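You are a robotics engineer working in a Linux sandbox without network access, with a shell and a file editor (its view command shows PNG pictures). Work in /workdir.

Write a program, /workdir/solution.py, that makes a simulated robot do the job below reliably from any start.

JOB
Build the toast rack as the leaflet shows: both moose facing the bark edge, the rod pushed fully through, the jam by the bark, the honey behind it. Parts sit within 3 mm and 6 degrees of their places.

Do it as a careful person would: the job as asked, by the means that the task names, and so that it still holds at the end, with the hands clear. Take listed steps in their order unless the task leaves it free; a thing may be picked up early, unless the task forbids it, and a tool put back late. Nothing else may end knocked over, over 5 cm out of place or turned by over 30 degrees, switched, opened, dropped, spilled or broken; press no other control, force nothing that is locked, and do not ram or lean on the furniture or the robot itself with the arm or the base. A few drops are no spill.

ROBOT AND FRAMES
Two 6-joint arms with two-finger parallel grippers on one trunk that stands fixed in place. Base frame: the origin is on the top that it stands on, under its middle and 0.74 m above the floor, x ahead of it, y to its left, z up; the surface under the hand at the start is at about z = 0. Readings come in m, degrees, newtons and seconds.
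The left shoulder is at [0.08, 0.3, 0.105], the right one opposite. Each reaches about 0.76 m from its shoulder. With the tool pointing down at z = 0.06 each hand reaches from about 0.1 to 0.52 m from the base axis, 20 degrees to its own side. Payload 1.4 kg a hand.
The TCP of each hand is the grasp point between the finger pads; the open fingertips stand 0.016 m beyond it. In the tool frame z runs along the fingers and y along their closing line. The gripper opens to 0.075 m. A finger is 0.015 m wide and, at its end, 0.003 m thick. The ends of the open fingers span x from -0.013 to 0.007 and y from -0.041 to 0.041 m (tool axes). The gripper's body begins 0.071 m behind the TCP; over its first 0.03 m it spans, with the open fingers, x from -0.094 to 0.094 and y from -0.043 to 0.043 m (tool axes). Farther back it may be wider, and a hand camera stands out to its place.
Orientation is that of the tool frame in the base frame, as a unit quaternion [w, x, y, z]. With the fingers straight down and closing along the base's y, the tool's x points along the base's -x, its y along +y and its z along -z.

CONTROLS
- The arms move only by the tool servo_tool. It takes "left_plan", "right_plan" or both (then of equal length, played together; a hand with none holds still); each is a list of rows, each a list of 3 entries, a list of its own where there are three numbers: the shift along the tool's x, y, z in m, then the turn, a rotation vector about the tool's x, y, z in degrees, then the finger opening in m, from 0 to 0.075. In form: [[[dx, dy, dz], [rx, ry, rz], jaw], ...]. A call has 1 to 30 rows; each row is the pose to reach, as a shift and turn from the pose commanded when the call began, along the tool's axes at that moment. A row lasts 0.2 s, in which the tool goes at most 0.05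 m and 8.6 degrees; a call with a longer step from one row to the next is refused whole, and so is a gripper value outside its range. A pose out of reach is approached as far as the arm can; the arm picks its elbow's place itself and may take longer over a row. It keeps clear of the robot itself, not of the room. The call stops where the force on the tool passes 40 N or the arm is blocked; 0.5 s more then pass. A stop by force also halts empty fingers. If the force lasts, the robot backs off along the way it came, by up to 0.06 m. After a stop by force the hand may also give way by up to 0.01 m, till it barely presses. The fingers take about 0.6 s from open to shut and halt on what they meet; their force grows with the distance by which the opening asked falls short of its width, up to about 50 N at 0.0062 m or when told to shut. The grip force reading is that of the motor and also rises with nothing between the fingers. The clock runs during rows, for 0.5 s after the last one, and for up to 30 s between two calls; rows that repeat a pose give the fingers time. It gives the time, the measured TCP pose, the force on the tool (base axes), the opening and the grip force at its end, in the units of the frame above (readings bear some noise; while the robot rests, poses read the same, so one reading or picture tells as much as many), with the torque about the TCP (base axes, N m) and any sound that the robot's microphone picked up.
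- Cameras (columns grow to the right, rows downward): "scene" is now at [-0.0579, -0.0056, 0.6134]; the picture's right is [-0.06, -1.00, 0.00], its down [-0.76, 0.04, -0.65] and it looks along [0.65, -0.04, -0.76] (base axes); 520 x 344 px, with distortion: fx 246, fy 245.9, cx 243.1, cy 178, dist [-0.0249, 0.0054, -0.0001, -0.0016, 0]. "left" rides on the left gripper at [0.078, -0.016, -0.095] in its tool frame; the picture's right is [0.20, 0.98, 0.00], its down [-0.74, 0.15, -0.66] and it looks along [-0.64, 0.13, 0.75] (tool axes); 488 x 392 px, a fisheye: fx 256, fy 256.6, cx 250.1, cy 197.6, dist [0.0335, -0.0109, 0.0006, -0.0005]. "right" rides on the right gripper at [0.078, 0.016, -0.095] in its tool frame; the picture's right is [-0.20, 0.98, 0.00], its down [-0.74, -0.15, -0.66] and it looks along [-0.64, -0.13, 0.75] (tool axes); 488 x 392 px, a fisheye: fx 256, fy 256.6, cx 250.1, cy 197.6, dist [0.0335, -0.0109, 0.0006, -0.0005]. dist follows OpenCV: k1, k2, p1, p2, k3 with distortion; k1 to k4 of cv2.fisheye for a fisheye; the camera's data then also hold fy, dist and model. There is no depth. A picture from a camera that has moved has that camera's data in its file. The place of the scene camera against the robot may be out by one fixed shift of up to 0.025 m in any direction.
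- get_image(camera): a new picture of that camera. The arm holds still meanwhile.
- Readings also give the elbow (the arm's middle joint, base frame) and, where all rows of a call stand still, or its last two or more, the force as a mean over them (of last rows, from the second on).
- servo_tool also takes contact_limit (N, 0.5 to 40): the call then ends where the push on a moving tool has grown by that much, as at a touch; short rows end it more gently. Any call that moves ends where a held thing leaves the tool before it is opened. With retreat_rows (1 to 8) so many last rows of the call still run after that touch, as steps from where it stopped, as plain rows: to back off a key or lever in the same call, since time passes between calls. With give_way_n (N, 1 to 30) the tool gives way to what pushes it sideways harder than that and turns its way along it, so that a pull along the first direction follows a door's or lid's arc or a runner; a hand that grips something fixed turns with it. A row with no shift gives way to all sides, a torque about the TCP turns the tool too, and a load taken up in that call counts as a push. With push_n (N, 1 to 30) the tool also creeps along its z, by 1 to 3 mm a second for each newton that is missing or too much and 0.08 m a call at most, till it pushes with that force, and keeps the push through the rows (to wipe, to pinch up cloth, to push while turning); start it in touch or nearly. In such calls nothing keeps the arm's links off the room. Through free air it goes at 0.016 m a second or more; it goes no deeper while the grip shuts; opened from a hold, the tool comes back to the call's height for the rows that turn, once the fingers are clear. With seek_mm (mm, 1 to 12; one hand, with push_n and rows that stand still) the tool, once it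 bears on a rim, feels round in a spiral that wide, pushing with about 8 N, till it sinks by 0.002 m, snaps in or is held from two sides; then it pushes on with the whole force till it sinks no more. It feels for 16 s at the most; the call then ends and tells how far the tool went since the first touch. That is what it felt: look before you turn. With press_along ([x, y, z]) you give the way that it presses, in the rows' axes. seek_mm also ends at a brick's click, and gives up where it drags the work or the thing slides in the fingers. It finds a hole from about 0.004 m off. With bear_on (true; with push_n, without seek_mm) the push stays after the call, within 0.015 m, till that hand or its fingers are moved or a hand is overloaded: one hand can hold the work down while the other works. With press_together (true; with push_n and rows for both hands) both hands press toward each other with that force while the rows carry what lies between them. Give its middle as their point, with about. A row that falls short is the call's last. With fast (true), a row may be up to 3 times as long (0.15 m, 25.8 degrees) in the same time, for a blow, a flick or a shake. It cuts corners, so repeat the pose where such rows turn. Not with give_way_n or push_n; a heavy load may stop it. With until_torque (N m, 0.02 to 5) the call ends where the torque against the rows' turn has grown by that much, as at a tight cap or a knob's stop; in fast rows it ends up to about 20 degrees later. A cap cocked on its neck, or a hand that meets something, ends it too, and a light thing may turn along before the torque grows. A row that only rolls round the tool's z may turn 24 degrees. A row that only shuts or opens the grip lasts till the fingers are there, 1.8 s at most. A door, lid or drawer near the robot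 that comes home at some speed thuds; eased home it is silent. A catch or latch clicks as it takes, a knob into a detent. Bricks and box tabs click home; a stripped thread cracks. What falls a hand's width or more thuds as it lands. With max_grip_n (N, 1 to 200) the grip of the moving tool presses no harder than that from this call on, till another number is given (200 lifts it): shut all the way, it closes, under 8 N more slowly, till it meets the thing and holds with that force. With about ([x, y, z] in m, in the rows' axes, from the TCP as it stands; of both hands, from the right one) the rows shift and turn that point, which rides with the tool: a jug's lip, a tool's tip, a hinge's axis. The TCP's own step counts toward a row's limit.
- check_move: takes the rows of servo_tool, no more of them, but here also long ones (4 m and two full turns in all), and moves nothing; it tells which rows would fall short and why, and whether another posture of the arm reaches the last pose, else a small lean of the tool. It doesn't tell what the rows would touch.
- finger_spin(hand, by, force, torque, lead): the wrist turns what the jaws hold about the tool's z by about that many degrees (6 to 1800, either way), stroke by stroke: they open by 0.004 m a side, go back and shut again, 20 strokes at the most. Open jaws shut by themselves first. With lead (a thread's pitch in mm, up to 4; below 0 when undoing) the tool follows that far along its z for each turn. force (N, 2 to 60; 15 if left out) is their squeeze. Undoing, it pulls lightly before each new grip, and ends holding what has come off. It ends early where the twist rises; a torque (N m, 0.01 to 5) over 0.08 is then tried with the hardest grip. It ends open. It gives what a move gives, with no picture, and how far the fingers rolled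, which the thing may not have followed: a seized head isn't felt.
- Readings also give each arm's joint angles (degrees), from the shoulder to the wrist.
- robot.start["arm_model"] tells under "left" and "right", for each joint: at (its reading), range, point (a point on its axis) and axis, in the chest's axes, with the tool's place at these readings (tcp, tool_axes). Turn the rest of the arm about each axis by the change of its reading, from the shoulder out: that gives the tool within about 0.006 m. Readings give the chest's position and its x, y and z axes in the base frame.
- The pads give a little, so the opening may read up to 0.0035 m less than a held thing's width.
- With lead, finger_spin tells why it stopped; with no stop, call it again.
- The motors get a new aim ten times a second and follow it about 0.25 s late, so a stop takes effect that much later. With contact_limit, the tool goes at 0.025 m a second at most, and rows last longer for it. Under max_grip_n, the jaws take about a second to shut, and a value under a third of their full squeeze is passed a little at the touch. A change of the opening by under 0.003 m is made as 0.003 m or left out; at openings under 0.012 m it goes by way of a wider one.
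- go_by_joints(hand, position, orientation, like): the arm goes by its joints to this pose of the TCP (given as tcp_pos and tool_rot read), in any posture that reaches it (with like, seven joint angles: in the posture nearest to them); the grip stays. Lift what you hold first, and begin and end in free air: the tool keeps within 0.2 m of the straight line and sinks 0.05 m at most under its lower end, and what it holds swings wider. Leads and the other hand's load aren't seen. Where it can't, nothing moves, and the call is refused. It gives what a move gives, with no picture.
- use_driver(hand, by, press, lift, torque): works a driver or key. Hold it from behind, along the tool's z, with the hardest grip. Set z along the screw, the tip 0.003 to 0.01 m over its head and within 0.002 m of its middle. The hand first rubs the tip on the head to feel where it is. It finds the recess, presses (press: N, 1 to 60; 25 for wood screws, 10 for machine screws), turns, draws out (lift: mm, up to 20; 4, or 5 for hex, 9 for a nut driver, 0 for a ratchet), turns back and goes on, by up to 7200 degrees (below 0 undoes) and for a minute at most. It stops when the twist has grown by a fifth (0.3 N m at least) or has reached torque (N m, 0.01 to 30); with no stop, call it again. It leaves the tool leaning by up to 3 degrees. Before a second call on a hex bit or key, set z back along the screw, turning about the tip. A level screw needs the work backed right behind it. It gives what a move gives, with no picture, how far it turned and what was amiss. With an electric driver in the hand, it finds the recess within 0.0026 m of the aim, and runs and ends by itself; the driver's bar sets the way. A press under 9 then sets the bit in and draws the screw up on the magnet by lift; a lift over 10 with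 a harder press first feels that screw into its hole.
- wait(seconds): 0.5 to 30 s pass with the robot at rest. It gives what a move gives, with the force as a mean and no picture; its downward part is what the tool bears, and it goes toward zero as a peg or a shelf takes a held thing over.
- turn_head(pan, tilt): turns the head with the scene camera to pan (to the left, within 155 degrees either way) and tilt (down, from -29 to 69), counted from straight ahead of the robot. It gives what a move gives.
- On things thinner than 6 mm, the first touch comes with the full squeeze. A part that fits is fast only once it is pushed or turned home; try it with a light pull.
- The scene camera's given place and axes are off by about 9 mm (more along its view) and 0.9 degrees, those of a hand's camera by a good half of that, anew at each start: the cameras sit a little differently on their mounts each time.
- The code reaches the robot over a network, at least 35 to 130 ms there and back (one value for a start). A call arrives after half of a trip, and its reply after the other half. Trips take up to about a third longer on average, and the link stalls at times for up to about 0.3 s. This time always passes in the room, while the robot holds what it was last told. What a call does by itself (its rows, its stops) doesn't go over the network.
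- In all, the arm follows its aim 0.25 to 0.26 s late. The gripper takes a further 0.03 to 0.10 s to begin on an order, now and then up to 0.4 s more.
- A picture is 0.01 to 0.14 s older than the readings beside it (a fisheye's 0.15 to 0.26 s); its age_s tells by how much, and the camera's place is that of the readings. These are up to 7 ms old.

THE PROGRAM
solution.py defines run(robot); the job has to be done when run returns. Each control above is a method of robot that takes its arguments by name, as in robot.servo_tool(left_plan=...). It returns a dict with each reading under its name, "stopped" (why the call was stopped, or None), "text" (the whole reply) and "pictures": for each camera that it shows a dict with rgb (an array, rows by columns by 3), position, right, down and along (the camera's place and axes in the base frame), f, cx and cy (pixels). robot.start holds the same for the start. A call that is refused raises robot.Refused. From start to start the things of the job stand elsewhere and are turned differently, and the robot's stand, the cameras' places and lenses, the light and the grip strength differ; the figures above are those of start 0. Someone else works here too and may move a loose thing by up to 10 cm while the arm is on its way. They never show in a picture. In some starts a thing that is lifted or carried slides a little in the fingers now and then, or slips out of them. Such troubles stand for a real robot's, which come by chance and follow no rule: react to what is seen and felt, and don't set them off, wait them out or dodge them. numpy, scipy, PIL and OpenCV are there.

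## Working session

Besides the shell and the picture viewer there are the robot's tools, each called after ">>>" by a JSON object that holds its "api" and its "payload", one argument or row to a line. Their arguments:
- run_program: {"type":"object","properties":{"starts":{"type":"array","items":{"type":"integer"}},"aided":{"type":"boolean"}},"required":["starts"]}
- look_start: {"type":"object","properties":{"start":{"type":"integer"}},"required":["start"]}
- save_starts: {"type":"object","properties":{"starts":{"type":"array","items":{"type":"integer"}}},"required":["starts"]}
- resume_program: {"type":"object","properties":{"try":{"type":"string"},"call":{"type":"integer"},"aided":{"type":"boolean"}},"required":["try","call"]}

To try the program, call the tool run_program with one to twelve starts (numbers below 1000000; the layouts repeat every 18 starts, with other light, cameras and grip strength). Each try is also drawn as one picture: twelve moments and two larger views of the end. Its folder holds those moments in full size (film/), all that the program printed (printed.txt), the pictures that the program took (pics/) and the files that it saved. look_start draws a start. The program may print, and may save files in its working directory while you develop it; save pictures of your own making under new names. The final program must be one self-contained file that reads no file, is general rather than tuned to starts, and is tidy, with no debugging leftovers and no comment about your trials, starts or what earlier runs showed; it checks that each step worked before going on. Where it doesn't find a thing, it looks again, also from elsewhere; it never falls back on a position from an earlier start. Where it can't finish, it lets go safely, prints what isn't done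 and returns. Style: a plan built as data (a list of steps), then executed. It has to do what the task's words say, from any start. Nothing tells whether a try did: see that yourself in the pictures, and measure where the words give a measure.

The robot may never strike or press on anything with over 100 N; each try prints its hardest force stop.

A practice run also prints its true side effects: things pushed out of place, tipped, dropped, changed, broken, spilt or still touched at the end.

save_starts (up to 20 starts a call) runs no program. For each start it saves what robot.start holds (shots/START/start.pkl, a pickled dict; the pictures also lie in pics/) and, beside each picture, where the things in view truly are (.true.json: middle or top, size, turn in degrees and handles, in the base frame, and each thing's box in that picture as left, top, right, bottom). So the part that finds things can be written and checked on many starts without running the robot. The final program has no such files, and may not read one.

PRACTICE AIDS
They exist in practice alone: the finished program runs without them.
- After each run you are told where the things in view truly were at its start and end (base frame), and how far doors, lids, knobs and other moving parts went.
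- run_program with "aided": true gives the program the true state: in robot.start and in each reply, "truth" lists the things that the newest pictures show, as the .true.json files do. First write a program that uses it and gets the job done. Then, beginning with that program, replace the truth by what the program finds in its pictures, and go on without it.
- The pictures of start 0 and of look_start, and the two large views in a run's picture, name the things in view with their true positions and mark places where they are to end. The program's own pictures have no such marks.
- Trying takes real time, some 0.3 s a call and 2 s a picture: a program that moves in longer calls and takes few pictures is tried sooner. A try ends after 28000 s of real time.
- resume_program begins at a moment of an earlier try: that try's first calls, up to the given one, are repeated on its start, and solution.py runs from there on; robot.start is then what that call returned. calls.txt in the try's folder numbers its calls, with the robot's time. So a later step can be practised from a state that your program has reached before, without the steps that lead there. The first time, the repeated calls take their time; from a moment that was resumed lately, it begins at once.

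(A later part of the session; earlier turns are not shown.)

```bash
cd /workdir && cat src/h_hold.py src/i_grips.py
```

```text
# ---------------------------------------------------------------- taking and leaving

UP = np.array([0.0, 0.0, 1.0])
LIFT = 22.0

# A hand's pose in a thing's frame, the thing's width between the fingers, and the place that this grip takes it to.
Grip = namedtuple("Grip", "hand pose width place")


def coming_gap(width):
    return min(width + (26 if width > 41 or width < 20 else 18), OPEN - 4)


def leaving_gap(width):
    return width + 7


class Handler(Finder):
    """Takes things up, passes them from hand to hand, sets them into their places and lets them go."""

    def holder(self, name):
        return next((hand for hand in HANDS if self.held[hand] == name), None)

    def margins(self, hand, name, pose, grips, gap, sink=0.0):
        """How well each grip suits a thing at a pose, from 1 for roomy to 0 for not at all; the fingers may sink onto what is below."""
        arm, tools = self.arms[hand], pose @ grips @ shift(z=-sink)
        joints, balls = arm.joints(tools), hand_balls(hand, gap)
        margins = (np.minimum(self.leeway(hand, joints), self.leeway(hand, arm.joints(shift(z=LIFT) @ tools))) - 2.5) / 10
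        usable = np.flatnonzero(margins > 0)
        for some in (usable[k:k + 300] for k in range(0, len(usable), 300)):
            own = PARTS[name].distance(apply(grips[some], balls[:, :3])) - balls[:, 3]
            room = np.minimum(self.clearance(hand, joints[some], gap, but=[name], stances=[]), own[:, balls[:, 3] > 0].min(1))
            margins[some] = np.minimum(margins[some], np.where(own.min(1) > 1, (room - 1.5) / 6, 0))
        return np.clip(margins, 0, 1) * (1 - np.abs(tools[:, 2, 1]) / 4 - (1 + tools[:, 2, 2]) / 10)

    def way_out(self, hand, tool, gap=None, room=18.0):
        """The pose, straight up or back from a tight spot, at which the hand has room to travel."""
        arm, lengths, best = self.arms[hand], np.arange(0, 130, 5.0), (-np.inf, tool)
        for way in (UP, unit(UP - tool[:3, 2]), -tool[:3, 2], unit(-tool[:3, 2] * (1, 1, 0.3))):
            tools = frame(origin=way * lengths[:, None]) @ tool
            joints = arm.joints(tools)
            count = np.cumprod(self.leeway(hand, joints) > 1.5).sum()
            if count:
                rooms = self.clearance(hand, joints[:count], gap)
                least = np.minimum.accumulate(np.minimum(rooms, 7))
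                merits = np.where(least > min(rooms[0], 4) - 2.5, np.minimum(rooms, room) + least - lengths[:count] / 60 + way[2], -np.inf)
                best = max(best, (merits.max(), tools[merits.argmax()]), key=lambda entry: entry[0])
        return best[1]

    def withdraw(self, hand):
        self.slide(hand, self.way_out(hand, self.belief.pose(hand)), speed=50)

    def expect(self, name):
        """Looks for a thing from elsewhere after it did not show, and gives the step up if it has moved."""
        if not self.locate(name):
            raise Trouble(f"the {name} was not where it had been")

    def reach(self, name, grip, insist):
        """Brings the open fingers around a thing by eye; if it insists on seeing the thing and does not, it backs off."""
        belief, hand, gap = self.belief, grip.hand, coming_gap(grip.width)
        self.make_way(hand)
        self.travel(hand, self.way_out(hand, belief.pose(name) @ grip.pose, gap), gap)
        seen = self.look(hand, name)
        note("before", seen)
        for _ in range(3):
            if insist and not seen:
                self.withdraw(hand)
                return False
            self.slide(hand, belief.pose(name) @ grip.pose, speed=25, contact_limit=15)
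            seen = self.look(hand, name)
            miss = to_twist(inv(belief.pose(name) @ grip.pose) @ belief.pose(hand))
            note("at", seen, miss * (1, 1, 1, 57.3, 57.3, 57.3))
            if (seen or not insist) and norm(miss / spread((3, 1.5, 3), 1.5), np.inf) < 1:
                break
        return True

    def grasp(self, name, grip):
        """Shuts the fingers on a thing, which then rides on the hand."""
        belief, hand = self.belief, grip.hand
        if not self.reach(name, grip, insist=not self.holder(name)):
            self.expect(name)
            self.reach(name, grip, insist=False)
        self.set_gap(hand, 0.0)
        note("shut", self.gap[hand])
        if not grip.width - 5 < self.gap[hand] < grip.width + 3:
            self.set_gap(hand, coming_gap(grip.width))
            self.missing |= {name} - set(self.held.values())
            raise Trouble(f"the fingers missed the {name}")
        miss = to_twist(inv(belief.pose(name) @ grip.pose) @ belief.pose(hand))
        tool = grip.pose @ from_twist(miss * (1, 0, 1, 0, 1, 0))
        belief.put(name, hand, inv(tool), spread((0.7, 0.25, 0.7), (0.3, 0.7, 0.3)), about=tool)
        self.held[hand], self.grip = name, grip

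    def take(self, name, grip):
        """Grips a thing and lifts it out of its place."""
        axis = self.belief.pose(name)[:3, 2]
        self.grasp(name, grip)
        self.slide(grip.hand, frame(origin=(axis if axis[2] > 0.9 else UP) * LIFT) @ self.belief.pose(grip.hand), speed=25)

    def hand_over(self, name, meeting, grip):
        """Holds a thing out at the given pose of the tool, for the other hand to take."""
        giver = self.holder(name)
        self.make_way(giver)
        self.travel(giver, meeting)
        self.doubt_hold(giver, 3)
        note("shown", self.look(giver, name))
        self.grasp(name, grip)
        self.release(giver)
        self.stand_by(giver)

    def release(self, hand):
        """Opens the fingers a little and draws the hand away."""
        self.held[hand] = None
        self.set_gap(hand, leaving_gap(self.gap[hand] + 0.8))
        self.withdraw(hand)

    def doubt_hold(self, hand, scale):
        """Allows that what a hand holds has slid or swung between the fingers."""
        name = self.held[hand]
        self.belief.loosen(name, scale * spread((1.0, 0.1, 1.0), (0.1, 1.5, 0.1)), inv(self.belief.things[name].local))

    def carrying(self, hand, pose):
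        """The tool's pose when what it holds is at a pose."""
        return pose @ inv(self.belief.things[self.held[hand]].local)

    def insert(self, hand, place):
        """Lowers what is held into a slot or well, lets it go there, and makes sure that it stands."""
        belief, name = self.belief, self.held[hand]
        for insist in (True, False):
            self.make_way(hand)
            self.travel(hand, self.way_out(hand, self.carrying(hand, self.pose_at(place) @ shift(z=LIFT))))
            self.doubt_hold(hand, 1)
            seen = self.look(hand, place.parent, name)
            note("way in", seen)
            if place.parent in seen or not insist:
                break
            self.expect(place.parent)
        if name not in seen:
            self.check_hold(hand)
        for attempt, aside in enumerate((0, 0, 0, 0.9, -0.9, 1.8, -1.8)):
            self.lower(hand, place, aside, corner=0 if name in JARS or not attempt + FORCE_CORNER else self.free_corner(hand, place, attempt))
            if self.offset(name, place)[2] > 6 and name in JARS:
                self.seek(hand, -UP, 5)
            if self.offset(name, place)[2] > 6:
                self.doubt_hold(hand, 3)
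                note("again", self.look(hand, place.parent, name), self.offset(name, place) * (1, 1, 1, 57.3, 57.3, 57.3))
            if self.offset(name, place)[2] < 6:
                break
            self.slide(hand, shift(z=10) @ belief.pose(hand), speed=25)
            if attempt == 1:
                self.check_hold(hand)
        else:
            raise Trouble(f"the {name} did not go in")
        belief.put(name, place.parent, place.local, spread((0.5, 0.5, 2), (1.5, 1, 0.7)))
        self.release(hand)
        seen = self.look(hand, name)
        note("placed", name, seen, self.offset(name, place) * (1, 1, 1, 57.3, 57.3, 57.3))
        if not seen:
            self.locate(name)
        if not self.stands(name, place):
            raise Trouble(f"the {name} does not stand right")

    def stands(self, name, place):
        """Tells whether a thing is believed to be at a place, at any turn that looks the same."""
        if name not in self.belief.things or self.holder(name):
            return False
        offsets = to_twist(inv(self.pose_at(place) @ KINDS[PARTS[name]].turns) @ self.belief.pose(name))
        return bool((np.abs(offsets) < spread(3, (5, 5, 5.5))).all(1).any())

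    def check_hold(self, hand):
        """Looks with both cameras at how a thing sits in the hand."""
        name, other = self.held[hand], other_hand(hand)
        self.doubt_hold(hand, 5)
        for _ in self.views(other, self.belief.middle(name), 2, distance=(170, 320), slant=(30, 75)):
            note("second opinion", self.look(other, name))
        self.look(hand, name)
        self.make_way(hand)

    def free_corner(self, hand, place, attempt):
        """Which corner of a tab to lead with: each in turn, as far as there is room to tilt."""
        name = self.held[hand]
        grip = inv(self.belief.things[name].local)[None]
        room = lambda corner: self.margins(hand, name, self.pose_at(place) @ shift(z=10) @ turn("y", 10 * corner), grip, self.gap[hand] + 4)[0]
        return max((1, -1) if attempt % 2 else (-1, 1), key=lambda corner: min(room(corner), 0.3))

    def lower(self, hand, place, aside, corner):
        """Lines a foot up over its hole and lowers it until it bears: straight, or one corner first and then upright."""
        belief, name = self.belief, self.held[hand]
        foot = shift(corner * TAB_WIDTH / 2, 0, PARTS[name].corners[:, 2].min())
        tolerance = spread((1.0, 1.0, 2.5), (2.5, 2.5, 20)) if name in JARS else spread((1.5 if corner else 0.6, 0.5, 2.5), (1.2, 1.0, 0.7))

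        def aim(depth, outward=-5.0, tilt=10.0):
            return self.pose_at(place) @ shift(corner * outward, aside, TAB_DEPTH - depth) @ foot @ turn("y", corner * tilt)

        tool = lambda *where: self.carrying(hand, aim(*where) @ inv(foot))
        miss = lambda depth: to_twist(inv(aim(depth)) @ belief.pose(name) @ foot)
        for _ in range(4):
            self.slide(hand, tool(-4), speed=40)
            seen = self.look(hand, place.parent)
            note("hover", corner, aside, len(seen), miss(-4) * (1, 1, 1, 57.3, 57.3, 57.3))
            if norm(miss(-4) / tolerance, np.inf) < 1:
                break
        self.slide(hand, tool(1), tool(8 if corner else TAB_DEPTH + 2), speed=12, contact_limit=8)
        note("down", -miss(0)[2], self.reply[hand + "_ft_force"])
        if corner and miss(0)[2] < -2.5:
            self.slide(hand, tool(5, 3.5), tool(4, 3.5, 4), tool(5, 3, 0), tool(9, 1, 0), tool(TAB_DEPTH + 2, 0, 0), speed=15, contact_limit=12)
            note("upright", self.offset(name, place) * (1, 1, 1, 57.3, 57.3, 57.3), self.reply[hand + "_ft_force"])


# ---------------------------------------------------------------- choosing grips

# Tool poses in a thing's frame, how well each is liked, the width between the fingers, and how far these sink onto what is below.
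Grips = namedtuple("Grips", "poses likes width sink")

# The turns that leave a thing as it looks, the grips that set it into its place, and others that can pick it up.
Kind = namedtuple("Kind", "turns usual spare")


def combinations(*choices):
    return np.array([np.hstack(row) for row in product(*choices)]).T


def edge_grips(x, z, across, width, sides):
    """Grips across two edges of a panel that lies flat, with the fingertips just past its far face."""
    face, side, lean = combinations((90, -90), sides, range(-18, 37, 9))
    tips = turn("y", lean) @ shift(1, 0, -14)
    tips = shift(z=THICKNESS / 2 + 1.5 - apply(tips, FINGER)[..., 2].max(1)) @ tips
    return Grips(shift(x, 0, z) @ turn("x", face) @ turn("z", across + side) @ tips, 1 - np.abs(lean - 15) / 80 - z / 150, width, 5.5)


def panel_kind(shape):
    top = shape.corners[:, 2].max()
    if shape is MOOSE:
        turns, sides, spots = [0], (0, 180), [(0, 49), (-18, 56), (-22, 67)]
        edges = [(5, 32.5, 90, 54.3), (31, 29.6, 0, 59.3)]
    else:
        turns, sides, spots = [0, 180], (0,), [(0, z) for z in np.arange(46, top - 7, 6)]
        edges = [(0, 24 + 0.338 * (top - 22), 90, 56.2), (0, 25 + 0.649 * (top - 22), 90, 38.4)]
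    x, z, side, tilt = combinations(spots, sides, range(-20, 75, 5))
    poses = shift(x, 0, z) @ turn("z", side) @ turn("y", -tilt) @ DOWN
    usual = Grips(poses, 1 - np.abs(tilt - 25) / 250 - (z + np.abs(x)) / 400, THICKNESS, 0.0)
    x, z, side, tilt = combinations(range(-33, 34, 11), (-6, 7, 16, *range(49 if shape is MOOSE else 29, 100, 10)), sides, range(0, 360, 20))
    poses = shift(x, 0, z) @ turn("z", side) @ turn("y", -tilt) @ DOWN @ shift(z=-8)
    inside, behind = shape.section.distance(*apply(poses, [(0, 0, 8), (0, 0, -16)]).T[::2])
    keep = (inside < -4.5) & (behind > 0)
    faces = Grips(poses[keep], 1 - z[keep] / 150, THICKNESS, 0.0)
    return Kind(turn("z", turns), usual, [faces, *(edge_grips(*edge, (0, 180)) for edge in [(0, -10.5, 90, TAB_WIDTH), *edges])])


def rod_grips(spots, leans, width):
    z, depth, side, lean = combinations(spots, (0, 180), leans)
    return Grips(shift(z=z) @ turn("y", 90 - lean) @ turn("z", side) @ shift(z=depth - 16), 1 - np.abs(lean - 15) / 200 - np.abs(depth - 10) / 15, width, 0.0)


def jar_grips(heights, tilts):
    height, tilt = combinations(heights, tilts)
    likes = 1 - np.abs((tilt + 90) % 180 - 90) / 200 - np.abs(height) / 100
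    return Grips(shift(z=height) @ turn("y", tilt) @ DOWN, likes, 42.6, 0.0)


AROUND = turn("z", np.arange(0, 360, 10.0))
KINDS = {shape: panel_kind(shape) for shape in (MOOSE, SMALL_FIR, MEDIUM_FIR, TALL_FIR)}
KINDS[ROD] = Kind(AROUND, rod_grips([(-11, 10), (-11, 5)], range(0, 45, 5), 18.0), [rod_grips([(45, 4), (75, 3)], range(-30, 31, 15), 7.6)])
KINDS |= {jar: Kind(AROUND, jar_grips((20, 12, 4), range(-60, 61, 15)), [jar_grips((-18, -10), range(105, 256, 15))]) for jar in JARS.values()}


def best_of(merits):
    return np.unravel_index(merits.argmax(), merits.shape)


class Planner(Handler):
    """Finds grips that take a thing to its goal: at once, by way of a free seat, or from hand to hand."""

    def rate(self, name, poses, grips, gap):
        """The margins at all of a thing's poses, for each hand, each turn of the thing that looks the same, and each grip."""
        turns = KINDS[PARTS[name]].turns
        around = (turns[:, None] @ grips.poses).reshape(-1, 4, 4)
        margins = [np.min([self.margins(hand, name, pose, around, gap, grips.sink) for pose in poses], 0) for hand in HANDS]
        return np.reshape(margins, (len(HANDS), len(turns), -1))

    def free_seats(self, name):
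        shape = PARTS[name]
        seats = [Place(board, seat @ turn("z", flip)) for board in PACKING for seat in SEATS for flip in (0, 180)[:1 + (shape is MOOSE)]]
        others = self.belief.solids(but=[*PACKING, *self.held.values()])
        return [seat for seat in seats if min(other.distance(apply(back @ self.pose_at(seat), shape.cloud)).min() for _, other, back in others) > 5]

    def prospects(self, name, goals, taking):
        """The places to go to first, and for each of them, each hand, turn and usual grip, how well that leads to the goals."""
        usual = KINDS[PARTS[name]].usual
        places, worth = goals[:1], [self.rate(name, [*map(self.pose_at, goals)], usual, leaving_gap(usual.width))]
        if (taking * worth[0].max(1)).max() < 0.3 and isinstance(PARTS[name], Prism):
            places += self.free_seats(name)
            seats = [self.rate(name, [self.pose_at(seat)], usual, coming_gap(usual.width)) for seat in places[1:]]
            for _ in range(2):
                onward = np.max(worth, (0, 2))
                worth[1:] = [0.3 * margins * (margins.max(1) * onward).max() for margins in seats]
        return places, np.array(worth) * usual.likes

    def usual_grip(self, name, choice, places, worth):
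        """The usual grip of a choice of hand, turn and number, with the best place for it."""
        (hand, first, number), (turns, usual, _) = choice, KINDS[PARTS[name]]
        which, last = best_of(worth[:, hand, :, number])
        place = Place(places[which].parent, places[which].local @ turns[last] @ inv(turns[first]))
        return Grip(HANDS[hand], turns[first] @ usual.poses[number], usual.width, place)

    def choose_grip(self, name, goals):
        """The best grip to pick a thing up with, and its merit; one without a place is only good for passing the thing on."""
        (turns, usual, spare), here = KINDS[PARTS[name]], [self.belief.pose(name)]
        taking = self.rate(name, here, usual, coming_gap(usual.width))
        places, worth = self.prospects(name, goals, taking.max(1))
        merits = taking * worth.max((0, 2))[:, None]
        best = merits.max(), self.usual_grip(name, best_of(merits), places, worth)
        if best[0] < 0.02:
            onward = 0.01 + 0.02 * worth.max((0, 2, 3))[::-1, None, None]
            for grips in (usual, *spare):
                merits = self.rate(name, here, grips, coming_gap(grips.width)) * grips.likes * onward
                hand, first, number = best_of(merits)
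                grip = Grip(HANDS[hand], turns[first] @ grips.poses[number], grips.width, None)
                best = max(best, (merits.max(), grip), key=lambda entry: entry[0])
        return best

    def choose_handover(self, name, goals):
        """A pose for the hand that holds a thing and a grip for the other, a usual one if there is room for it."""
        turns, usual, spare = KINDS[PARTS[name]]
        taker = 1 - HANDS.index(self.holder(name))
        places, worth = self.prospects(name, goals, np.eye(2)[taker, :, None])
        for grips, merits in ((usual, worth[:, taker].max((0, 1))), (spare[0], spare[0].likes), (usual, usual.likes)):
            around = (turns[:, None] @ grips.poses).reshape(-1, 4, 4)
            found = self.meeting(name, around, np.tile(merits, len(turns)), coming_gap(grips.width))
            if found:
                grip = Grip(HANDS[taker], around[found[1]], grips.width, None)
                if merits is not grips.likes:
                    grip = self.usual_grip(name, (taker, *divmod(found[1], len(merits))), places, worth)
                return found[0], grip
        raise Trouble(f"the {name} cannot be passed to the other hand")

    def meeting(self, name, grips, merits, gap):
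        """A pose for the hand that holds a thing at which the other reaches one of the grips, and that grip's number."""
        giver, local = self.holder(name), self.belief.things[name].local
        taker = other_hand(giver)
        mine, theirs = hand_balls(giver, leaving_gap(self.gap[giver]))[::2], hand_balls(taker, gap)[::2]
        own = (PARTS[name].distance(apply(grips, theirs[:, :3])) - theirs[:, 3]).min(1)
        apart = np.array([gap_between(mine, np.c_[apply(local @ grip, theirs[:, :3]), theirs[:, 3]]) for grip in grips])
        merits = merits * np.clip((apart - 15) / 15, 0, 1) * (own > 2)
        if merits.max() <= 0:
            return None
        poses = frame(Rotation.random(30000, self.rng).as_matrix(), self.rng.uniform((220, -200, 150), (420, 200, 330), (30000, 3)))
        poses = poses[self.leeway(giver, self.arms[giver].joints(poses @ inv(local))) > 8].repeat(20, 0)
        numbers = self.rng.choice(len(grips), len(poses), p=merits ** 2 / (merits ** 2).sum())
        tools = {giver: poses @ inv(local), taker: poses @ grips[numbers]}
        ends = {hand: [self.arms[hand].joints(tools[hand] @ shift(z=-back)) for back in (0, 50)] for hand in HANDS}
        leeway = np.min([self.leeway(hand, joints) for hand in HANDS for joints in ends[hand]], 0)
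        scores = np.minimum(leeway, 20) / 20 * merits[numbers] / merits.max() - poses[:, 2, 3] / 1000
        for k in [k for k in np.argsort(-scores)[:300] if leeway[k] > 6]:
            giving, taking = (np.array([joints[k] for joints in ends[hand]]) for hand in (giver, taker))
            if self.clearance(giver, giving).min() > 20 and self.clearance(taker, taking, gap, [name], giving[:1]).min() > 5:
                return tools[giver][k], numbers[k]
        return None

    def fetch(self, name, goals, grip=None):
        """Gets a thing into a hand with a grip that suits its goals, and gives that grip."""
        for _ in range(8):
            hand = self.holder(name)
            if not hand:
                merit, grip = (1, grip) if grip else self.choose_grip(name, goals)
                note("take", name, merit, grip.hand, grip.pose[:3, 3], grip.pose[:3, 2], grip.width, grip.place and grip.place.parent)
                if merit <= 0:
                    raise Trouble(f"no grip picks the {name} up")
                self.take(name, grip)
            elif not self.grip.place:
                meeting, grip = self.choose_handover(name, goals)
                note("pass", meeting[:3, 3], grip.hand, grip.pose[:3, 3], grip.pose[:3, 2], grip.place and grip.place.parent)
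                self.hand_over(name, meeting, grip)
            elif self.grip.place.parent in PACKING:
                self.insert(hand, self.grip.place)
            else:
                return self.grip
            grip = None
        raise Trouble(f"the {name} did not come into a fitting grip")
```

```bash
cd /workdir && cat src/j_build.py src/k_run.py src/z_dev.py x3.py t8.py settle.py
```

```text
# ---------------------------------------------------------------- building

class Builder(Planner):
    """Does the steps of the leaflet; a step that is done already is passed over."""

    def standing_in(self, slot):
        return [name for name, shape in PARTS.items() if shape is LINE_UP[slot] and self.stands(name, Place("block", SLOTS[slot]))]

    def fit_panel(self, slot):
        """Sets a panel into a slot, counted from the wells; of two alike it takes the one in hand, a fallen one, or the farther one."""
        if self.standing_in(slot):
            return
        goals, fitted = [Place("block", SLOTS[slot])], sum(map(self.standing_in, range(len(SLOTS))), [])
        loose = [name for name, shape in PARTS.items() if shape is LINE_UP[slot] and name not in fitted]
        loose.sort(key=lambda name: (self.belief.things[name].parent in PACKING, -norm(self.offset(name, Place("block", SLOTS[3]))[:3])))
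        name, grip = next(filter(self.holder, loose), None), None
        if not name:
            options = [(name, *self.choose_grip(name, goals)) for name in loose]
            name, merit, grip = max(options, key=lambda option: min(option[1], 0.35) + (option[1] > 0 and not self.belief.things[option[0]].parent))
            grip = grip if merit > 0 else None
        grip = self.fetch(name, goals, grip)
        self.insert(grip.hand, grip.place)

    def fit_jar(self, name):
        if not self.stands(name, well_of(name)):
            grip = self.fetch(name, [well_of(name)])
            self.insert(grip.hand, grip.place)

    def rod_depth(self):
        return self.offset("rod", rod_at(0))[2]

    def rod_in_holes(self):
        """Tells whether the rod lies in the line of the holes, with its point past the first."""
        ends = apply(inv(self.pose_at(ROD_HOME)) @ self.belief.pose("rod"), [(0, 0, 0), (0, 0, ROD_LENGTH)])
        return self.rod_depth() > 0 and norm(ends[:, :2], axis=1).max() < 5

    def thread_rod(self):
        """Takes the rod by its knob and feeds it through the holes until the panels carry it."""
        if self.rod_in_holes() and not self.holder("rod"):
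            return
        belief, grip = self.belief, self.fetch("rod", [rod_at(-15), rod_at(115)])
        hand, other, roll = grip.hand, other_hand(grip.hand), inv(rod_at(-15).local) @ grip.place.local
        aim = lambda depth: self.pose_at(rod_at(depth)) @ roll
        tool = lambda depth: self.carrying(hand, aim(depth))
        self.make_way(hand)
        self.travel(hand, self.way_out(hand, tool(-25)))
        self.doubt_hold(hand, 2)
        self.look(hand, "block", "rod")
        self.slide(hand, tool(-20), speed=40)
        note("own", self.look(hand, "block", "rod"))
        target, yaw = aim(ROD_LENGTH - 40)[:3, 3], yaw_of(belief.pose("block"))
        self.stroke, seen = self.arms[hand].joints(np.array([tool(-5)])), []
        for slant in ((5, 35), (55, 80)):
            for _ in self.views(other, target, 1, distance=(180, 330), slant=slant, heading=(yaw - 55, yaw + 30)):
                seen += self.look(other, "block", "rod")
        self.stroke = []
        note("helper", seen)
        if "block" not in seen:
            self.expect("block")
        if "rod" not in seen:
            self.check_hold(hand)
        for _ in range(4):
            self.slide(hand, tool(-6), speed=20, contact_limit=10)
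            seen = self.look(other, "block", "rod")
            miss = to_twist(inv(aim(ROD_LENGTH - 6)) @ belief.pose("rod") @ shift(z=ROD_LENGTH))
            note("rod", seen, miss * (1, 1, 1, 57.3, 57.3, 57.3))
            if norm(miss / spread((1.2, 1.2, 4), (0.8, 0.8, 10)), np.inf) < 1:
                break
        self.stand_by(other)
        for depth in (20, 50, 82, 115):
            done = self.slide(hand, tool(depth), speed=20, contact_limit=10)
            note("rod", depth, done, self.rod_depth(), self.reply[hand + "_ft_force"], self.look(hand, "block"))
            if self.rod_depth() < depth - 6:
                self.slide(hand, tool(-20), speed=30)
                self.doubt_hold(hand, 3)
                raise Trouble("the rod caught on a panel")
        belief.put("rod", "block", rod_at(self.rod_depth()).local, spread((0.7, 0.7, 2), (0.7, 0.7, 0.1)))
        self.release(hand)
        seen = self.look(hand, "rod")
        note("left", seen, self.offset("rod", ROD_HOME) * (1, 1, 1, 57.3, 57.3, 57.3))
        if not seen:
            self.locate("rod")
        if not self.rod_in_holes():
            raise Trouble("the rod missed the holes")

    def push_rod(self):
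        """Pushes the knob home with shut fingers, and measures from the side what is left."""
        belief, tips, extra = self.belief, hand_balls("left", 0), 0.0
        side, lean = combinations((0, 90, 180, 270), range(5, 55, 5))
        poses = turn("y", 90 - lean) @ turn("z", side) @ shift(z=-12)
        points = apply(poses, tips[tips[:, 3] == 0, :3])
        lead = np.where(norm(points[..., :2], axis=-1) < 9, points[..., 2], -99).max(1)
        pushes = Grips(shift(z=-KNOB_LENGTH - lead - 8) @ poses, 1 - np.abs(lean - 30) / 200, 0.0, 0.0)
        for _ in range(4):
            if self.rod_depth() > ROD_LENGTH - 1.6:
                return
            merits = self.rate("rod", [self.pose_at(rod_at(depth)) for depth in (self.rod_depth(), ROD_LENGTH + 8)], pushes, 0.0) * pushes.likes
            if merits.max() <= 0:
                raise Trouble("no hand reaches the knob")
            which, roll, number = best_of(merits)
            hand, tool = HANDS[which], lambda depth: self.pose_at(rod_at(depth)) @ AROUND[roll] @ pushes.poses[number]
            self.make_way(hand)
            self.travel(hand, self.way_out(hand, tool(self.rod_depth()), 0.0), 0.0)
            self.look(hand, "block", "rod")
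            self.slide(hand, tool(self.rod_depth()), speed=40)
            self.look(hand, "block")
            self.slide(hand, tool(self.rod_depth() + 4), tool(ROD_LENGTH + 8 + extra), speed=20, contact_limit=10)
            note("push", extra, to_twist(inv(tool(ROD_LENGTH + 8)) @ belief.pose(hand))[:3] @ pushes.poses[number, :3, :3].T)
            self.slide(hand, tool(ROD_LENGTH - 8), speed=40)
            self.withdraw(hand)
            belief.put("rod", "block", ROD_HOME.local, spread((0.7, 0.7, 4), (0.5, 0.5, 0.1)))
            yaw, seen = yaw_of(belief.pose("block")), []
            for _ in self.views(hand, self.pose_at(ROD_HOME)[:3, 3], 2, distance=(130, 260), slant=(20, 70), heading=(yaw, yaw + 45)):
                seen += self.look(hand, "block", "rod")
                note("pushed", seen, self.offset("rod", ROD_HOME) * (1, 1, 1, 57.3, 57.3, 57.3))
            if "rod" not in seen:
                self.expect("rod")
            extra += np.clip(ROD_LENGTH - self.rod_depth() - 0.6, 0, 7)
        if self.rod_depth() < ROD_LENGTH - 2.5:
            raise Trouble("the rod stands out")

    def inspect(self):
        """Looks the finished rack over from several sides."""
        target, seen = self.belief.middle("block") + (0, 0, 40), []
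        for name in PARTS:
            self.belief.loosen(name, spread(0.7, (1, 1, 0.5)))
        for hand in HANDS:
            for _ in self.views(hand, target, 2, distance=(200, 340), slant=(25, 65)):
                seen += self.snap(hand, "block", *PARTS)
        note("inspect", {name: seen.count(name) for name in PARTS})
        for name in PARTS:
            if name not in seen and PARTS[name] not in LINE_UP[1:-1]:
                self.expect(name)
        if not (all(map(self.standing_in, range(len(SLOTS)))) and all(self.stands(name, well_of(name)) for name in JARS)
                and self.stands("rod", ROD_HOME)):
            raise Trouble("a part is off its place")

    def clear_hands(self):
        for hand in HANDS:
            if not self.parked[hand]:
                self.withdraw(hand)
                self.stand_by(hand)

    def recover(self):
        """Draws both hands out of any tight spot after a step has failed."""
        self.stroke = []
        for hand in self.calibrated:
            self.withdraw(hand)

    def put_down(self, hand):
        """Lowers what a hand holds onto a free patch of the table and opens the fingers."""
        belief, name = self.belief, self.held[hand]
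        lowest = apply(belief.pose(name), PARTS[name].corners)[:, 2].min()
        tools = shift(*self.rng.uniform(-200, 200, (2, 300)), 25 - lowest) @ belief.pose(hand)
        joints = self.arms[hand].joints(tools)
        for k in np.flatnonzero(self.leeway(hand, joints) > 8):
            if self.clearance(hand, joints[[k]])[0] > 20:
                with suppress(NoWay):
                    self.travel(hand, tools[k])
                    break
        self.slide(hand, shift(z=-apply(belief.pose(name), PARTS[name].corners)[:, 2].min() - 2) @ belief.pose(hand), speed=25, contact_limit=8)
        belief.put(name, None, belief.pose(name), spread(5, 10))
        self.release(hand)

    def give_up(self):
        """Sets down whatever is held and takes the hands away."""
        for hand in HANDS:
            with suppress(Trouble, self.robot.Refused):
                if self.held[hand]:
                    self.put_down(hand)
        with suppress(Trouble, self.robot.Refused):
            self.clear_hands()


# ---------------------------------------------------------------- the plan

Step = namedtuple("Step", "words action arguments")

PLAN = [
    Step("find the block", Builder.prepare, ()),
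    Step("find the parts", Builder.find_parts, ()),
    Step("set a moose into slot 1, facing the bark", Builder.fit_panel, (0,)),
    Step("set a small fir into slot 2", Builder.fit_panel, (1,)),
    Step("set a small fir into slot 6", Builder.fit_panel, (5,)),
    Step("set a medium fir into slot 3", Builder.fit_panel, (2,)),
    Step("set a medium fir into slot 5", Builder.fit_panel, (4,)),
    Step("set the tall fir into slot 4", Builder.fit_panel, (3,)),
    Step("set a moose into slot 7, facing the bark", Builder.fit_panel, (6,)),
    Step("thread the rod through the panels", Builder.thread_rod, ()),
    Step("push the rod home", Builder.push_rod, ()),
    Step("set the jam into the well by the bark", Builder.fit_jar, ("jam",)),
    Step("set the honey into the well behind it", Builder.fit_jar, ("honey",)),
    Step("look the rack over", Builder.inspect, ()),
    Step("take the hands away", Builder.clear_hands, ()),
]
SETBACKS = 12


def run(robot):
    """Works through the plan, and through it again after each setback."""
    builder, reached = Builder(robot), 0
    for setbacks in range(SETBACKS):
        try:
            if setbacks:
                with suppress(NoWay):
                    builder.recover()
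            for number, step in enumerate(PLAN):
                reached = number if number > 1 or reached < 2 else reached
                step.action(builder, *step.arguments)
            print("The toast rack is built.")
            return
        except (Trouble, robot.Refused) as trouble:
            print(f"Setback at '{PLAN[reached].words}': {trouble}")
    builder.give_up()
    print("Not done:", "; ".join(step.words for step in PLAN[reached:]))

# ================================================================ DEV ONLY
import pickle as _pk, time as _time, traceback as _tb, zlib as _z
np.set_printoptions(precision=1, suppress=True, linewidth=200)
FORCE_CORNER = 0; DROPS = {}; UNTIL = None
_LOG = []; _EV = []; _JOB = []; _T0 = _time.process_time(); _ARM = []
class _Rec:
    def __init__(s, robot): s._r = robot; s.start = robot.start; s.Refused = robot.Refused; _LOG.append(('start', {}, robot.start))
    def __getattr__(s, name):
        def call(**k):
            r = getattr(s._r, name)(**k); _LOG.append((name, k, r))
            if r.get('stopped') or any('out of reach' in a for a in r): note('STOP', (r.get('stopped') or '')[15:75], [a for a in r if 'reach' in a])
            return r
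        return call
def note(*a):
    t = ' '.join(str(np.round(x, 2)) if isinstance(x, float) else str(x) for x in a); _EV.append(dict(kind='note', n=len(_LOG) - 1, text=t))
_print = print
def print(*a): note(*a); _print(len(_LOG) - 1, *a)
say = print
_pi = Picture.__init__
def _pinit(s, *a): _pi(s, *a); s.n = len(_LOG) - 1
Picture.__init__ = _pinit
_fo = fit_outline; _last = {}
def fit_outline(picture, shape, pose, cov, visible, guess=None):
    f = _fo(picture, shape, pose, cov, visible, guess); now = pose @ from_twist(f.twist)
    o = visible(picture.outline(shape, now), f.twist); d = dict(fit=tuple(f), pose=now, maha=f.twist @ np.linalg.solve(cov, f.twist), sd=np.sqrt(np.diag(cov)))
    if len(o.points):
        px, n = picture.trace(o, now); off, found = picture.edges(px, n, o.tones, 2.0); d.update(px=px.astype('f4'), off=off.astype('f4'), found=found)
    _last.clear(); _last.update(d); return f
_ob = Belief.observe
def _observe(s, picture, name, *a, **k):
    ok = _ob(s, picture, name, *a, **k); _EV.append(dict(_last, kind='fit', n=len(_LOG) - 1, pic=picture.n, hand=picture.hand, name=name, ok=ok, joints=picture.joints, gap=picture.gaps, trial=s is not _JOB[0].belief,
        poses={t: s.pose(t) for t in [name, *HANDS]})); return ok
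Belief.observe = _observe
def _state(j):
    b = j.belief; shapes = {id(v): k for k, v in globals().items() if isinstance(v, Solid)}
    th = {n: (t.parent, t.local, n if n in JARS else shapes.get(id(t.shape)), t.rows) for n, t in b.things.items()}
    keep = {k: v for k, v in j.__dict__.items() if k not in ('robot', 'arms', 'belief', 'album', 'reply', 'rng', 'grip')}
    g = getattr(j, 'grip', None)
    return _pk.loads(_pk.dumps(dict(things=th, cov=b.cov, errors=b.errors, joints=b.joints, attrs=keep, grip=g and (*g[:3], g.place and tuple(g.place)), start={k: _START[0][k] for k in ('arm_model', 'chest position')})))
def _dump(j, tag): _pk.dump(_state(j), open(f'cp_{tag}_{len(_LOG) - 1}.pkl', 'wb'))
_fl = Finder.fit_loose
def _fit_loose(j, name, pictures, near):
    e = dict(kind='loose', n=len(_LOG) - 1, name=name, near=near, pics=[(p.n, p.hand, p.joints, p.gaps) for p in pictures], state=_state(j)); _EV.append(e)
    e['ok'] = _fl(j, name, pictures, near); e['pose'] = j.belief.pose(name) if e['ok'] else None
    note('loose', name, near, e['ok'], *([j.belief.middle(name), e['pose'][:3, 1], e['pose'][:3, 2], j.belief.things[name].parent] if e['ok'] else [])); return e['ok']
Finder.fit_loose = _fit_loose
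def _save():
    job = _JOB[0] if _JOB else None
    state = dict(errors=job.belief.errors, poses={t: job.belief.pose(t) for t in job.belief.things}) if job else {}
    _pk.dump(dict(log=_LOG, ev=_EV, state=state), open('log.pkl', 'wb')); _print('cpu', round(_time.process_time() - _T0), 'calls', len(_LOG), 'time', round(max(e[2].get('time', 0) for e in _LOG)))
_START = []; _bi = Builder.__init__
def _binit(j, robot):
    _JOB.append(j)
    if '_CP' not in globals(): _START.append(robot.start); return _bi(j, robot)
    S = _pk.loads(_CP); _START.append(S['start']); j.stroke = []; j.last_seen = {}; j.missing = set(); j.calibrated = set(HANDS); j.surveyed = set(HANDS); S['attrs'].pop('floor', 0)
    j.__dict__.update(S['attrs']); j.robot = robot; j.album = deque(maxlen=20); j.rng = np.random.default_rng(0)
    g = S.get('grip'); j.grip = g and Grip(*g[:3], g[3] and Place(*g[3]))
    j.arms = {h: Arm(S['start'], h) for h in HANDS}; b = j.belief = Belief(j.arms); b.cov, b.errors, b.joints = S['cov'], S['errors'], S['joints']
    b.things = {n: Thing(p, l, JARS.get(s) or globals().get(s or ''), r) for n, (p, l, s, r) in S['things'].items()}; j.missing |= PARTS.keys() - b.things.keys(); j.moved = True; j.rest()
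Builder.__init__ = _binit
class _Halt(Exception): pass
def _wrap(number, step):
    def action(j, *a):
        n = len(_LOG); _ARM[:] = [number]; step.action(j, *a)
        if len(_LOG) > n: _dump(j, f'step{number}')
        if number == UNTIL: raise _Halt
    return step._replace(action=action)
PLAN = [_wrap(*e) for e in enumerate(PLAN)]
_rec = Builder.recover
def _recover(j): _dump(j, 'trouble'); _rec(j)
Builder.recover = _recover
_fw = Motion.follow
def _follow(j, hand, joints, **options):
    """DROPS: step number -> share of the carry after which the fingers let go."""
    import sys
    if j.held[hand] and _ARM and _ARM[0] in DROPS and sys._getframe(1).f_code.co_name == 'travel':
        k = max(1, int(len(joints) * DROPS.pop(_ARM[0]))); name, j.held[hand] = j.held[hand], None
        _fw(j, hand, joints[:k]); j.set_gap(hand, j.gap[hand] + 14); j.robot.wait(seconds=1.0); j.set_gap(hand, 0.0); j.held[hand] = name; say('DROP', name, j.belief.middle(name)); j.read(j.reply)
    return _fw(j, hand, joints, **options)
Motion.follow = _follow
_run = run
def run(robot):
    try: (globals().get('experiment') or _run)(_Rec(robot))
    except _Halt: pass
    except Exception: _print(_tb.format_exc()[-1500:])
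    finally: _save()
FORCE_CORNER=1
def experiment(robot):
    r=np.random.default_rng(int(robot.start['pictures']['left']['rgb'].sum()))
    for k in r.choice(np.arange(2,9),3,replace=False): DROPS[int(k)]=r.uniform(.15,.95)
    for k in (9,11,12): DROPS[k]=r.uniform(.15,.95)
    _run(robot)
"""offline whole job with a kinematic fake and perfect sight"""
from fake import *
import lib
NOTES=[]
lib.note=lambda *a:NOTES.append(a); lib.FORCE_CORNER=0
Belief.observe=lambda s,*a,**k:1.0
Motion.picture=lambda s,h:type('P',(),dict(hand=h,joints=dict(s.joints)))()
def make(n):
    f=Fake(n); j=Builder(f); furnish(j,n); j.calibrated=set(HANDS); j.surveyed=set(HANDS); j.missing=set(); j.fence=j.belief.pose('leaflet')[0,3]+60
    og=Handler.grasp
    W={h:0 for h in HANDS}; f.width=lambda h:W[h]/1000
    def grasp(name,grip): W[grip.hand]=grip.width-.7; og(j,name,grip)
    def release(hand): Handler.release(j,hand); W[hand]=0
    j.grasp=grasp; j.release=release
    for h in HANDS: j.rise(h)
    return j
if __name__=='__main__':
  for n in map(int,sys.argv[1:]):
    t=time.process_time(); j=make(n); NOTES.clear()
    try:
        for step in PLAN:
            if step.arguments and step.arguments[0] in JARS and step.arguments[0] not in j.belief.things: continue
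            if step.action is Builder.inspect and len(j.belief.things)<15: continue
            step.action(j,*step.arguments)
    except Trouble as e: print('TROUBLE',step.words,e)
    print(n,f'cpu {time.process_time()-t:.0f} rows {j.robot.rows}',' '.join(f"{a[3][0]}{a[2]:.2f}"+('' if a[7]=='block' else '*' if a[7] else '!') for a in NOTES if a[0]=='take'),flush=True)
"""drop things along their real carry paths in a crude rigid-body world -> falls.pkl"""
from t8 import *
from scipy.ndimage import map_coordinates
def world(b,name,lo,hi,h=2.5):
    g=np.stack(np.meshgrid(*[np.arange(a,c,h) for a,c in zip(lo,hi)],indexing='ij'),-1).astype('f4'); d=g[...,2].copy()
    for _,s,B in b.solids(but=[name]):
        c=apply(inv(B),s.corners); a=np.maximum(((c.min(0)-12-lo)/h).astype(int),0); z=np.maximum(((c.max(0)+12-lo)/h).astype(int)+1,0); w=tuple(slice(i,k) for i,k in zip(a,z))
        if d[w].size: d[w]=np.minimum(d[w],s.distance(apply(B,g[w])))
    return np.stack([d,*np.gradient(d,h)],-1),np.array(lo),h
def settle(shape,poses,vel,W,rng):
    G,lo,h=W; pts=shape.cloud; vol=rng.uniform(shape.corners.min(0),shape.corners.max(0),(20000,3)); vol=vol[shape.distance(vol)<0]; c=vol.mean(0); vol-=c; pts=pts-c
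    I=np.eye(3)*(vol**2).sum(1).mean()-vol.T@vol/len(vol); Ii=inv(I); R=poses[:,:3,:3].copy(); x=apply(poses,[c])[:,0]; v=vel.copy(); w=rng.normal(0,.7,x.shape); dt=7e-4
    for step in range(2200):
        r=pts@np.swapaxes(R,1,2); q=np.clip((x[:,None]+r-lo)/h,0,np.array(G.shape[:3])-1.01); i=np.round(q).astype(int); g=G[i[...,0],i[...,1],i[...,2]]
        n=unit(g[...,1:]); pen=np.maximum(-(g[...,0]+((q-i)*h*g[...,1:]).sum(-1)),0); on=pen>0; cnt=np.maximum(on.sum(1),2)[:,None]
        u=v[:,None]+np.cross(w[:,None],r); un=(u*n).sum(-1); fn=np.maximum(pen*9e4-un*220,0)*on/cnt; ut=u-un[...,None]*n; s=norm(ut,axis=-1)
        f=fn[...,None]*n-unit(ut)*np.minimum(.55*fn,s*330/cnt)[...,None]
        v+=dt*(f.sum(1)-(0,0,9810)); Iw=R@I@np.swapaxes(R,1,2); w+=dt*np.linalg.solve(Iw,(np.cross(r,f).sum(1)-np.cross(w,(Iw@w[...,None])[...,0]))[...,None])[...,0]; w*=1-dt*(1 if step<1200 else 8)
        x+=dt*v; R=Rotation.from_rotvec(w*dt).as_matrix()@R
    return frame(R,x)@shift(*-c),norm(v,axis=1)
if __name__=='__main__':
    out=[]; rng=np.random.default_rng(int(sys.argv[1]))
    for n in map(int,sys.argv[2:]):
        j=make(n); b=j.belief; carries=[]
        def follow(hand,joints,**o):
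            name=j.held[hand]
            if name and sys._getframe(1).f_code.co_name=='travel': carries.append((name,j.arms[hand].pose(joints)@b.things[name].local,{k:(t.parent,t.local) for k,t in b.things.items() if t.shape},number))
            return Motion.follow(j,hand,joints,**o)
        j.follow=follow
        for number,step in enumerate(PLAN[:13]):
            if step.arguments and step.arguments[0] in JARS and step.arguments[0] not in j.belief.things: continue
            step.action(j,*step.arguments)
        for name,path,things,number in carries:
            bb=b.copy()
            for k,(p,l) in things.items(): bb.things[k].parent,bb.things[k].local=p,l
            k=rng.integers(1,len(path),4); P=path[k]; v=(path[k,:3,3]-path[k-1,:3,3])*5
            W=world(bb,name,np.r_[P[:,:2,3].min(0)-230,-12],np.r_[P[:,:2,3].max(0)+230,200]); Q,s=settle(PARTS[name],P,v,W,rng)
            out+=[dict(n=n,name=name,pose=q,things=things,step=number) for q,si in zip(Q,s) if si<25]
        print(n,len(out),flush=True)
    pickle.dump(out,open(f'falls{sys.argv[1]}.pkl','wb'))
```

```bash
cd /workdir && nproc && free -g | head -2 && cat fake.py t9.py show.py | cut -c1-260
```

```text
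2
               total        used        free      shared  buff/cache   available
Mem:               3           0           3           0           0           3
"""kinematic stand-in for planning tests"""
import pickle,sys,time,numpy as np, lib
from lib import *
from feas import truth
np.set_printoptions(precision=1,suppress=True,linewidth=200)
class Fake:
    class Refused(Exception): pass
    def __init__(s,n):
        s.start=pickle.load(open(f'shots/{n}/start.pkl','rb')); s.r=dict(s.start); s.rows=0; s.calls=0; s.pics=0
        s.P={h:frame(Rotation.from_quat(np.roll(s.r[h+'_tool_rot'],-1)).as_matrix(),np.array(s.r[h+'_tcp_pos'])*1000) for h in HANDS}
        s.K={h:inv(s.P[h])@camera_pose(s.start['pictures'][h]) for h in HANDS}; s.width=lambda h:0.006
    def servo_tool(s,**k):
        s.calls+=1
        for h in HANDS:
            rows=k.get(h+'_plan')
            if rows:
                assert len(rows)<=30; M=[np.eye(4)]+[from_twist(np.r_[np.array(r[0])*1000,np.radians(r[1])]) for r in rows]
                d=to_twist(inv(np.array(M[:-1]))@np.array(M[1:])); assert norm(d[:,:3],axis=1).max()<50 and np.degrees(norm(d[:,3:],axis=1)).max()<8.6,d
                s.P[h]=s.P[h]@M[-1]; s.r[h+'_tcp_pos']=s.P[h][:3,3]/1000; s.r[h+'_tool_rot']=np.roll(Rotation.from_matrix(s.P[h][:3,:3]).as_quat(),1); s.r[h+'_finger_gap']=max(rows[-1][2],s.width(h)); s.rows+=len(rows)
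        return dict(s.r)
    def wait(s,seconds): s.calls+=1; return dict(s.r)
    def get_image(s,camera):
        s.pics+=1; C=s.P[camera]@s.K[camera]; return {'pictures':{camera:dict(s.start['pictures'][camera],position=C[:3,3]/1000,right=C[:3,0],down=C[:3,1],along=C[:3,2])}}
def furnish(j,n,jars=True):
    T={t['name']:t for t in truth(n)}; b=j.belief; sg=spread(.1,.1)
    P=lambda n,z:shift(*np.array(T[n]['centre'][:2])*1000,z)@turn('z',T[n]['yaw']+90)
    b.put('block',None,P('slotted maple block',34),sg,BLOCK)
    for name,t in (('moose board','moose parts board'),('fir board','fir parts board')):
        b.put(name,None,P(t,0),sg,BOARD)
        for part,(shape,local) in PACKING[name].items(): b.put(part,name,local,sg,shape)
    t=T.get('leaflet'); b.put('leaflet',None,P('leaflet',0)@shift(-96.5) if t else shift(508,b.pose('block')[1,3]-35),sg,LEAFLET)
    for name in JARS if jars else ():
        t=T.get(f'mini {name} jar')
        if t: b.put(name,None,shift(*np.array(t['centre'])*1000)@turn('z',t['yaw']+90)@turn('x',t['tilt']),sg,JARS[name])
    return T
"""offline: a panel lies flat somewhere between its seat and slot"""
from t8 import *
rng=np.random.default_rng(int(sys.argv[1])); ORDER=[0,1,5,2,4,3,6]
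for trial in range(int(sys.argv[2])):
    n=rng.integers(18); j=make(n); b=j.belief; k=rng.integers(7)
    for h in HANDS: j.stand_by(h)
    used=[]
    for slot in ORDER[:k+1]:
        name=[p for p,s in PARTS.items() if s is LINE_UP[slot] and p not in used][0]; used.append(name); seat=b.pose(name)
        b.put(name,'block',SLOTS[slot],spread(.1,.1))
    shape=PARTS[name]; goal=b.pose(name); others=b.solids(but=[name])
    for _ in range(3000):
        c=seat[:3,3]+(goal[:3,3]-seat[:3,3])*rng.random()+rng.normal(0,45,3)
        P=shift(c[0],c[1],0)@turn('z',rng.uniform(0,360))@turn('x',rng.choice([90,-90]))@shift(*-shape.middle); ok=False
        for z in (3.1,13.1,29.1,37.1):
            Q=shift(z=z)@P; d=np.min([s.distance(apply(B@Q,shape.cloud)) for _,s,B in others],0)
            if d.min()>-0.3: ok=z<4 or (d<1).mean()>0.25; break
        if ok: break
    b.put(name,None,Q,spread(.1,.1)); NOTES.clear(); t=time.process_time(); res='ok'
    try: j.fit_panel(slot)
    except Trouble as e: res='TROUBLE '+str(e)
    print(n,name,'at',b.middle(name)[:2]*0+c[:2],round(z),f'cpu {time.process_time()-t:.0f}',' '.join((f"{a[3][0]}:w{a[6]:.0f}" if a[0]=='take' else f"pass>{a[2][0]}{a[3][[0,2]].round()}")+('' if a[-1]=='block' else '*' if a[-1] else '!') for a in NOTES if a[0
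"""show.py RUN [list A B] | [pics n1 n2 ..] """
import sys,pickle,numpy as np,cv2,glob
np.set_printoptions(precision=1,suppress=True,linewidth=220)
def load(run): return pickle.load(open(glob.glob(f'/workdir/runs/{run}*/log.pkl' if 'start' not in run else f'/workdir/runs/{run}/log.pkl')[0],'rb'))
def listing(D,a=0,b=10**9,only=None):
    for e in D['ev']:
        if a<=e['n']<=b:
            if e['kind']=='note': print(e['n'],'#',e['text'])
            elif e['kind']=='fit' and only!='notes' and not (only=='bad' and e['ok']): f=e['fit']; print(e['n'],f"p{e['pic']}",e['hand'][0],e['name'],'ok' if e['ok'] else 'NO',f[2],f"{f[3]:.2f} m{e['maha']:.0f}",f[0]*[1,1,1,57.3,57.3,57.3])
def image(D,n,s=1.5,crop=None,marks=True):
    p=list(D['log'][n][2]['pictures'].values())[0]; im=(255*(p['rgb'][:,:,::-1]/255.)**0.7).astype(np.uint8); im=cv2.resize(im,None,fx=s,fy=s,interpolation=cv2.INTER_CUBIC)
    last={}
    for e in D['ev']:
        if e['kind']=='fit' and e['pic']==n and 'px' in e: last[e['name']]=e
    for e in last.values() if marks else []:
        for x,o,f in zip(e['px'],e['off'],e['found']):
            c=((0,255,0) if e['ok'] else (0,255,255)) if f and abs(o)<.9 else (0,0,255)
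            cv2.circle(im,tuple(np.round((x+.5)*s-.5).astype(int).tolist()),1 if s>2 else 0,c,-1 if s>2 else 2)
    im=np.ascontiguousarray(im[::-1,::-1])
    if crop: im=np.ascontiguousarray(im[int(crop[1]*s):int(crop[3]*s),int(crop[0]*s):int(crop[2]*s)])
    cv2.putText(im,str(n),(5,22),0,0.7,(0,255,255),2); return im
def sheet(ims,cols,out='/workdir/v/a.png'):
    ims=list(ims)
    while len(ims)%cols: ims.append(ims[0]*0)
    cv2.imwrite(out,np.vstack([np.hstack(ims[r*cols:r*cols+cols]) for r in range(len(ims)//cols)]))
def allpics(D,a=0,b=10**9): return [i for i,e in enumerate(D['log']) if e[0]=='get_image' and a<=i<=b]
if __name__=='__main__':
    D=load(sys.argv[1]); m=sys.argv[2]; a=[int(x) for x in sys.argv[3:]]
    if m in('list','notes','bad'): listing(D,*a,only=m)
    elif m=='range': ids=allpics(D,*a); c=3 if len(ids)<=6 else 4 if len(ids)<=12 else 5; sheet([image(D,n,{3:1.2,4:.9,5:.75}[c]) for n in ids],c)
    elif m=='pics': c=min(len(a),2 if len(a)<=4 else 3); sheet([image(D,n,{1:2.5,2:1.7,3:1.2}[c]) for n in a],c)
def state(D):
    S=D['state']; print({k:(tuple(np.round(v[:3,3]).astype(int).tolist()),round(float(np.degrees(np.arctan2(v[1,0],v[0,0]))),1)) for k,v in S['poses'].items() if 'b' in k or k in('jam','honey')})
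    with np.printoptions(precision=2): print(np.hstack([S['errors']['left'],S['errors']['right']])); print({h:v*[1,1,1,57.3,57.3,57.3] for h,v in S['mounts'].items()})
```

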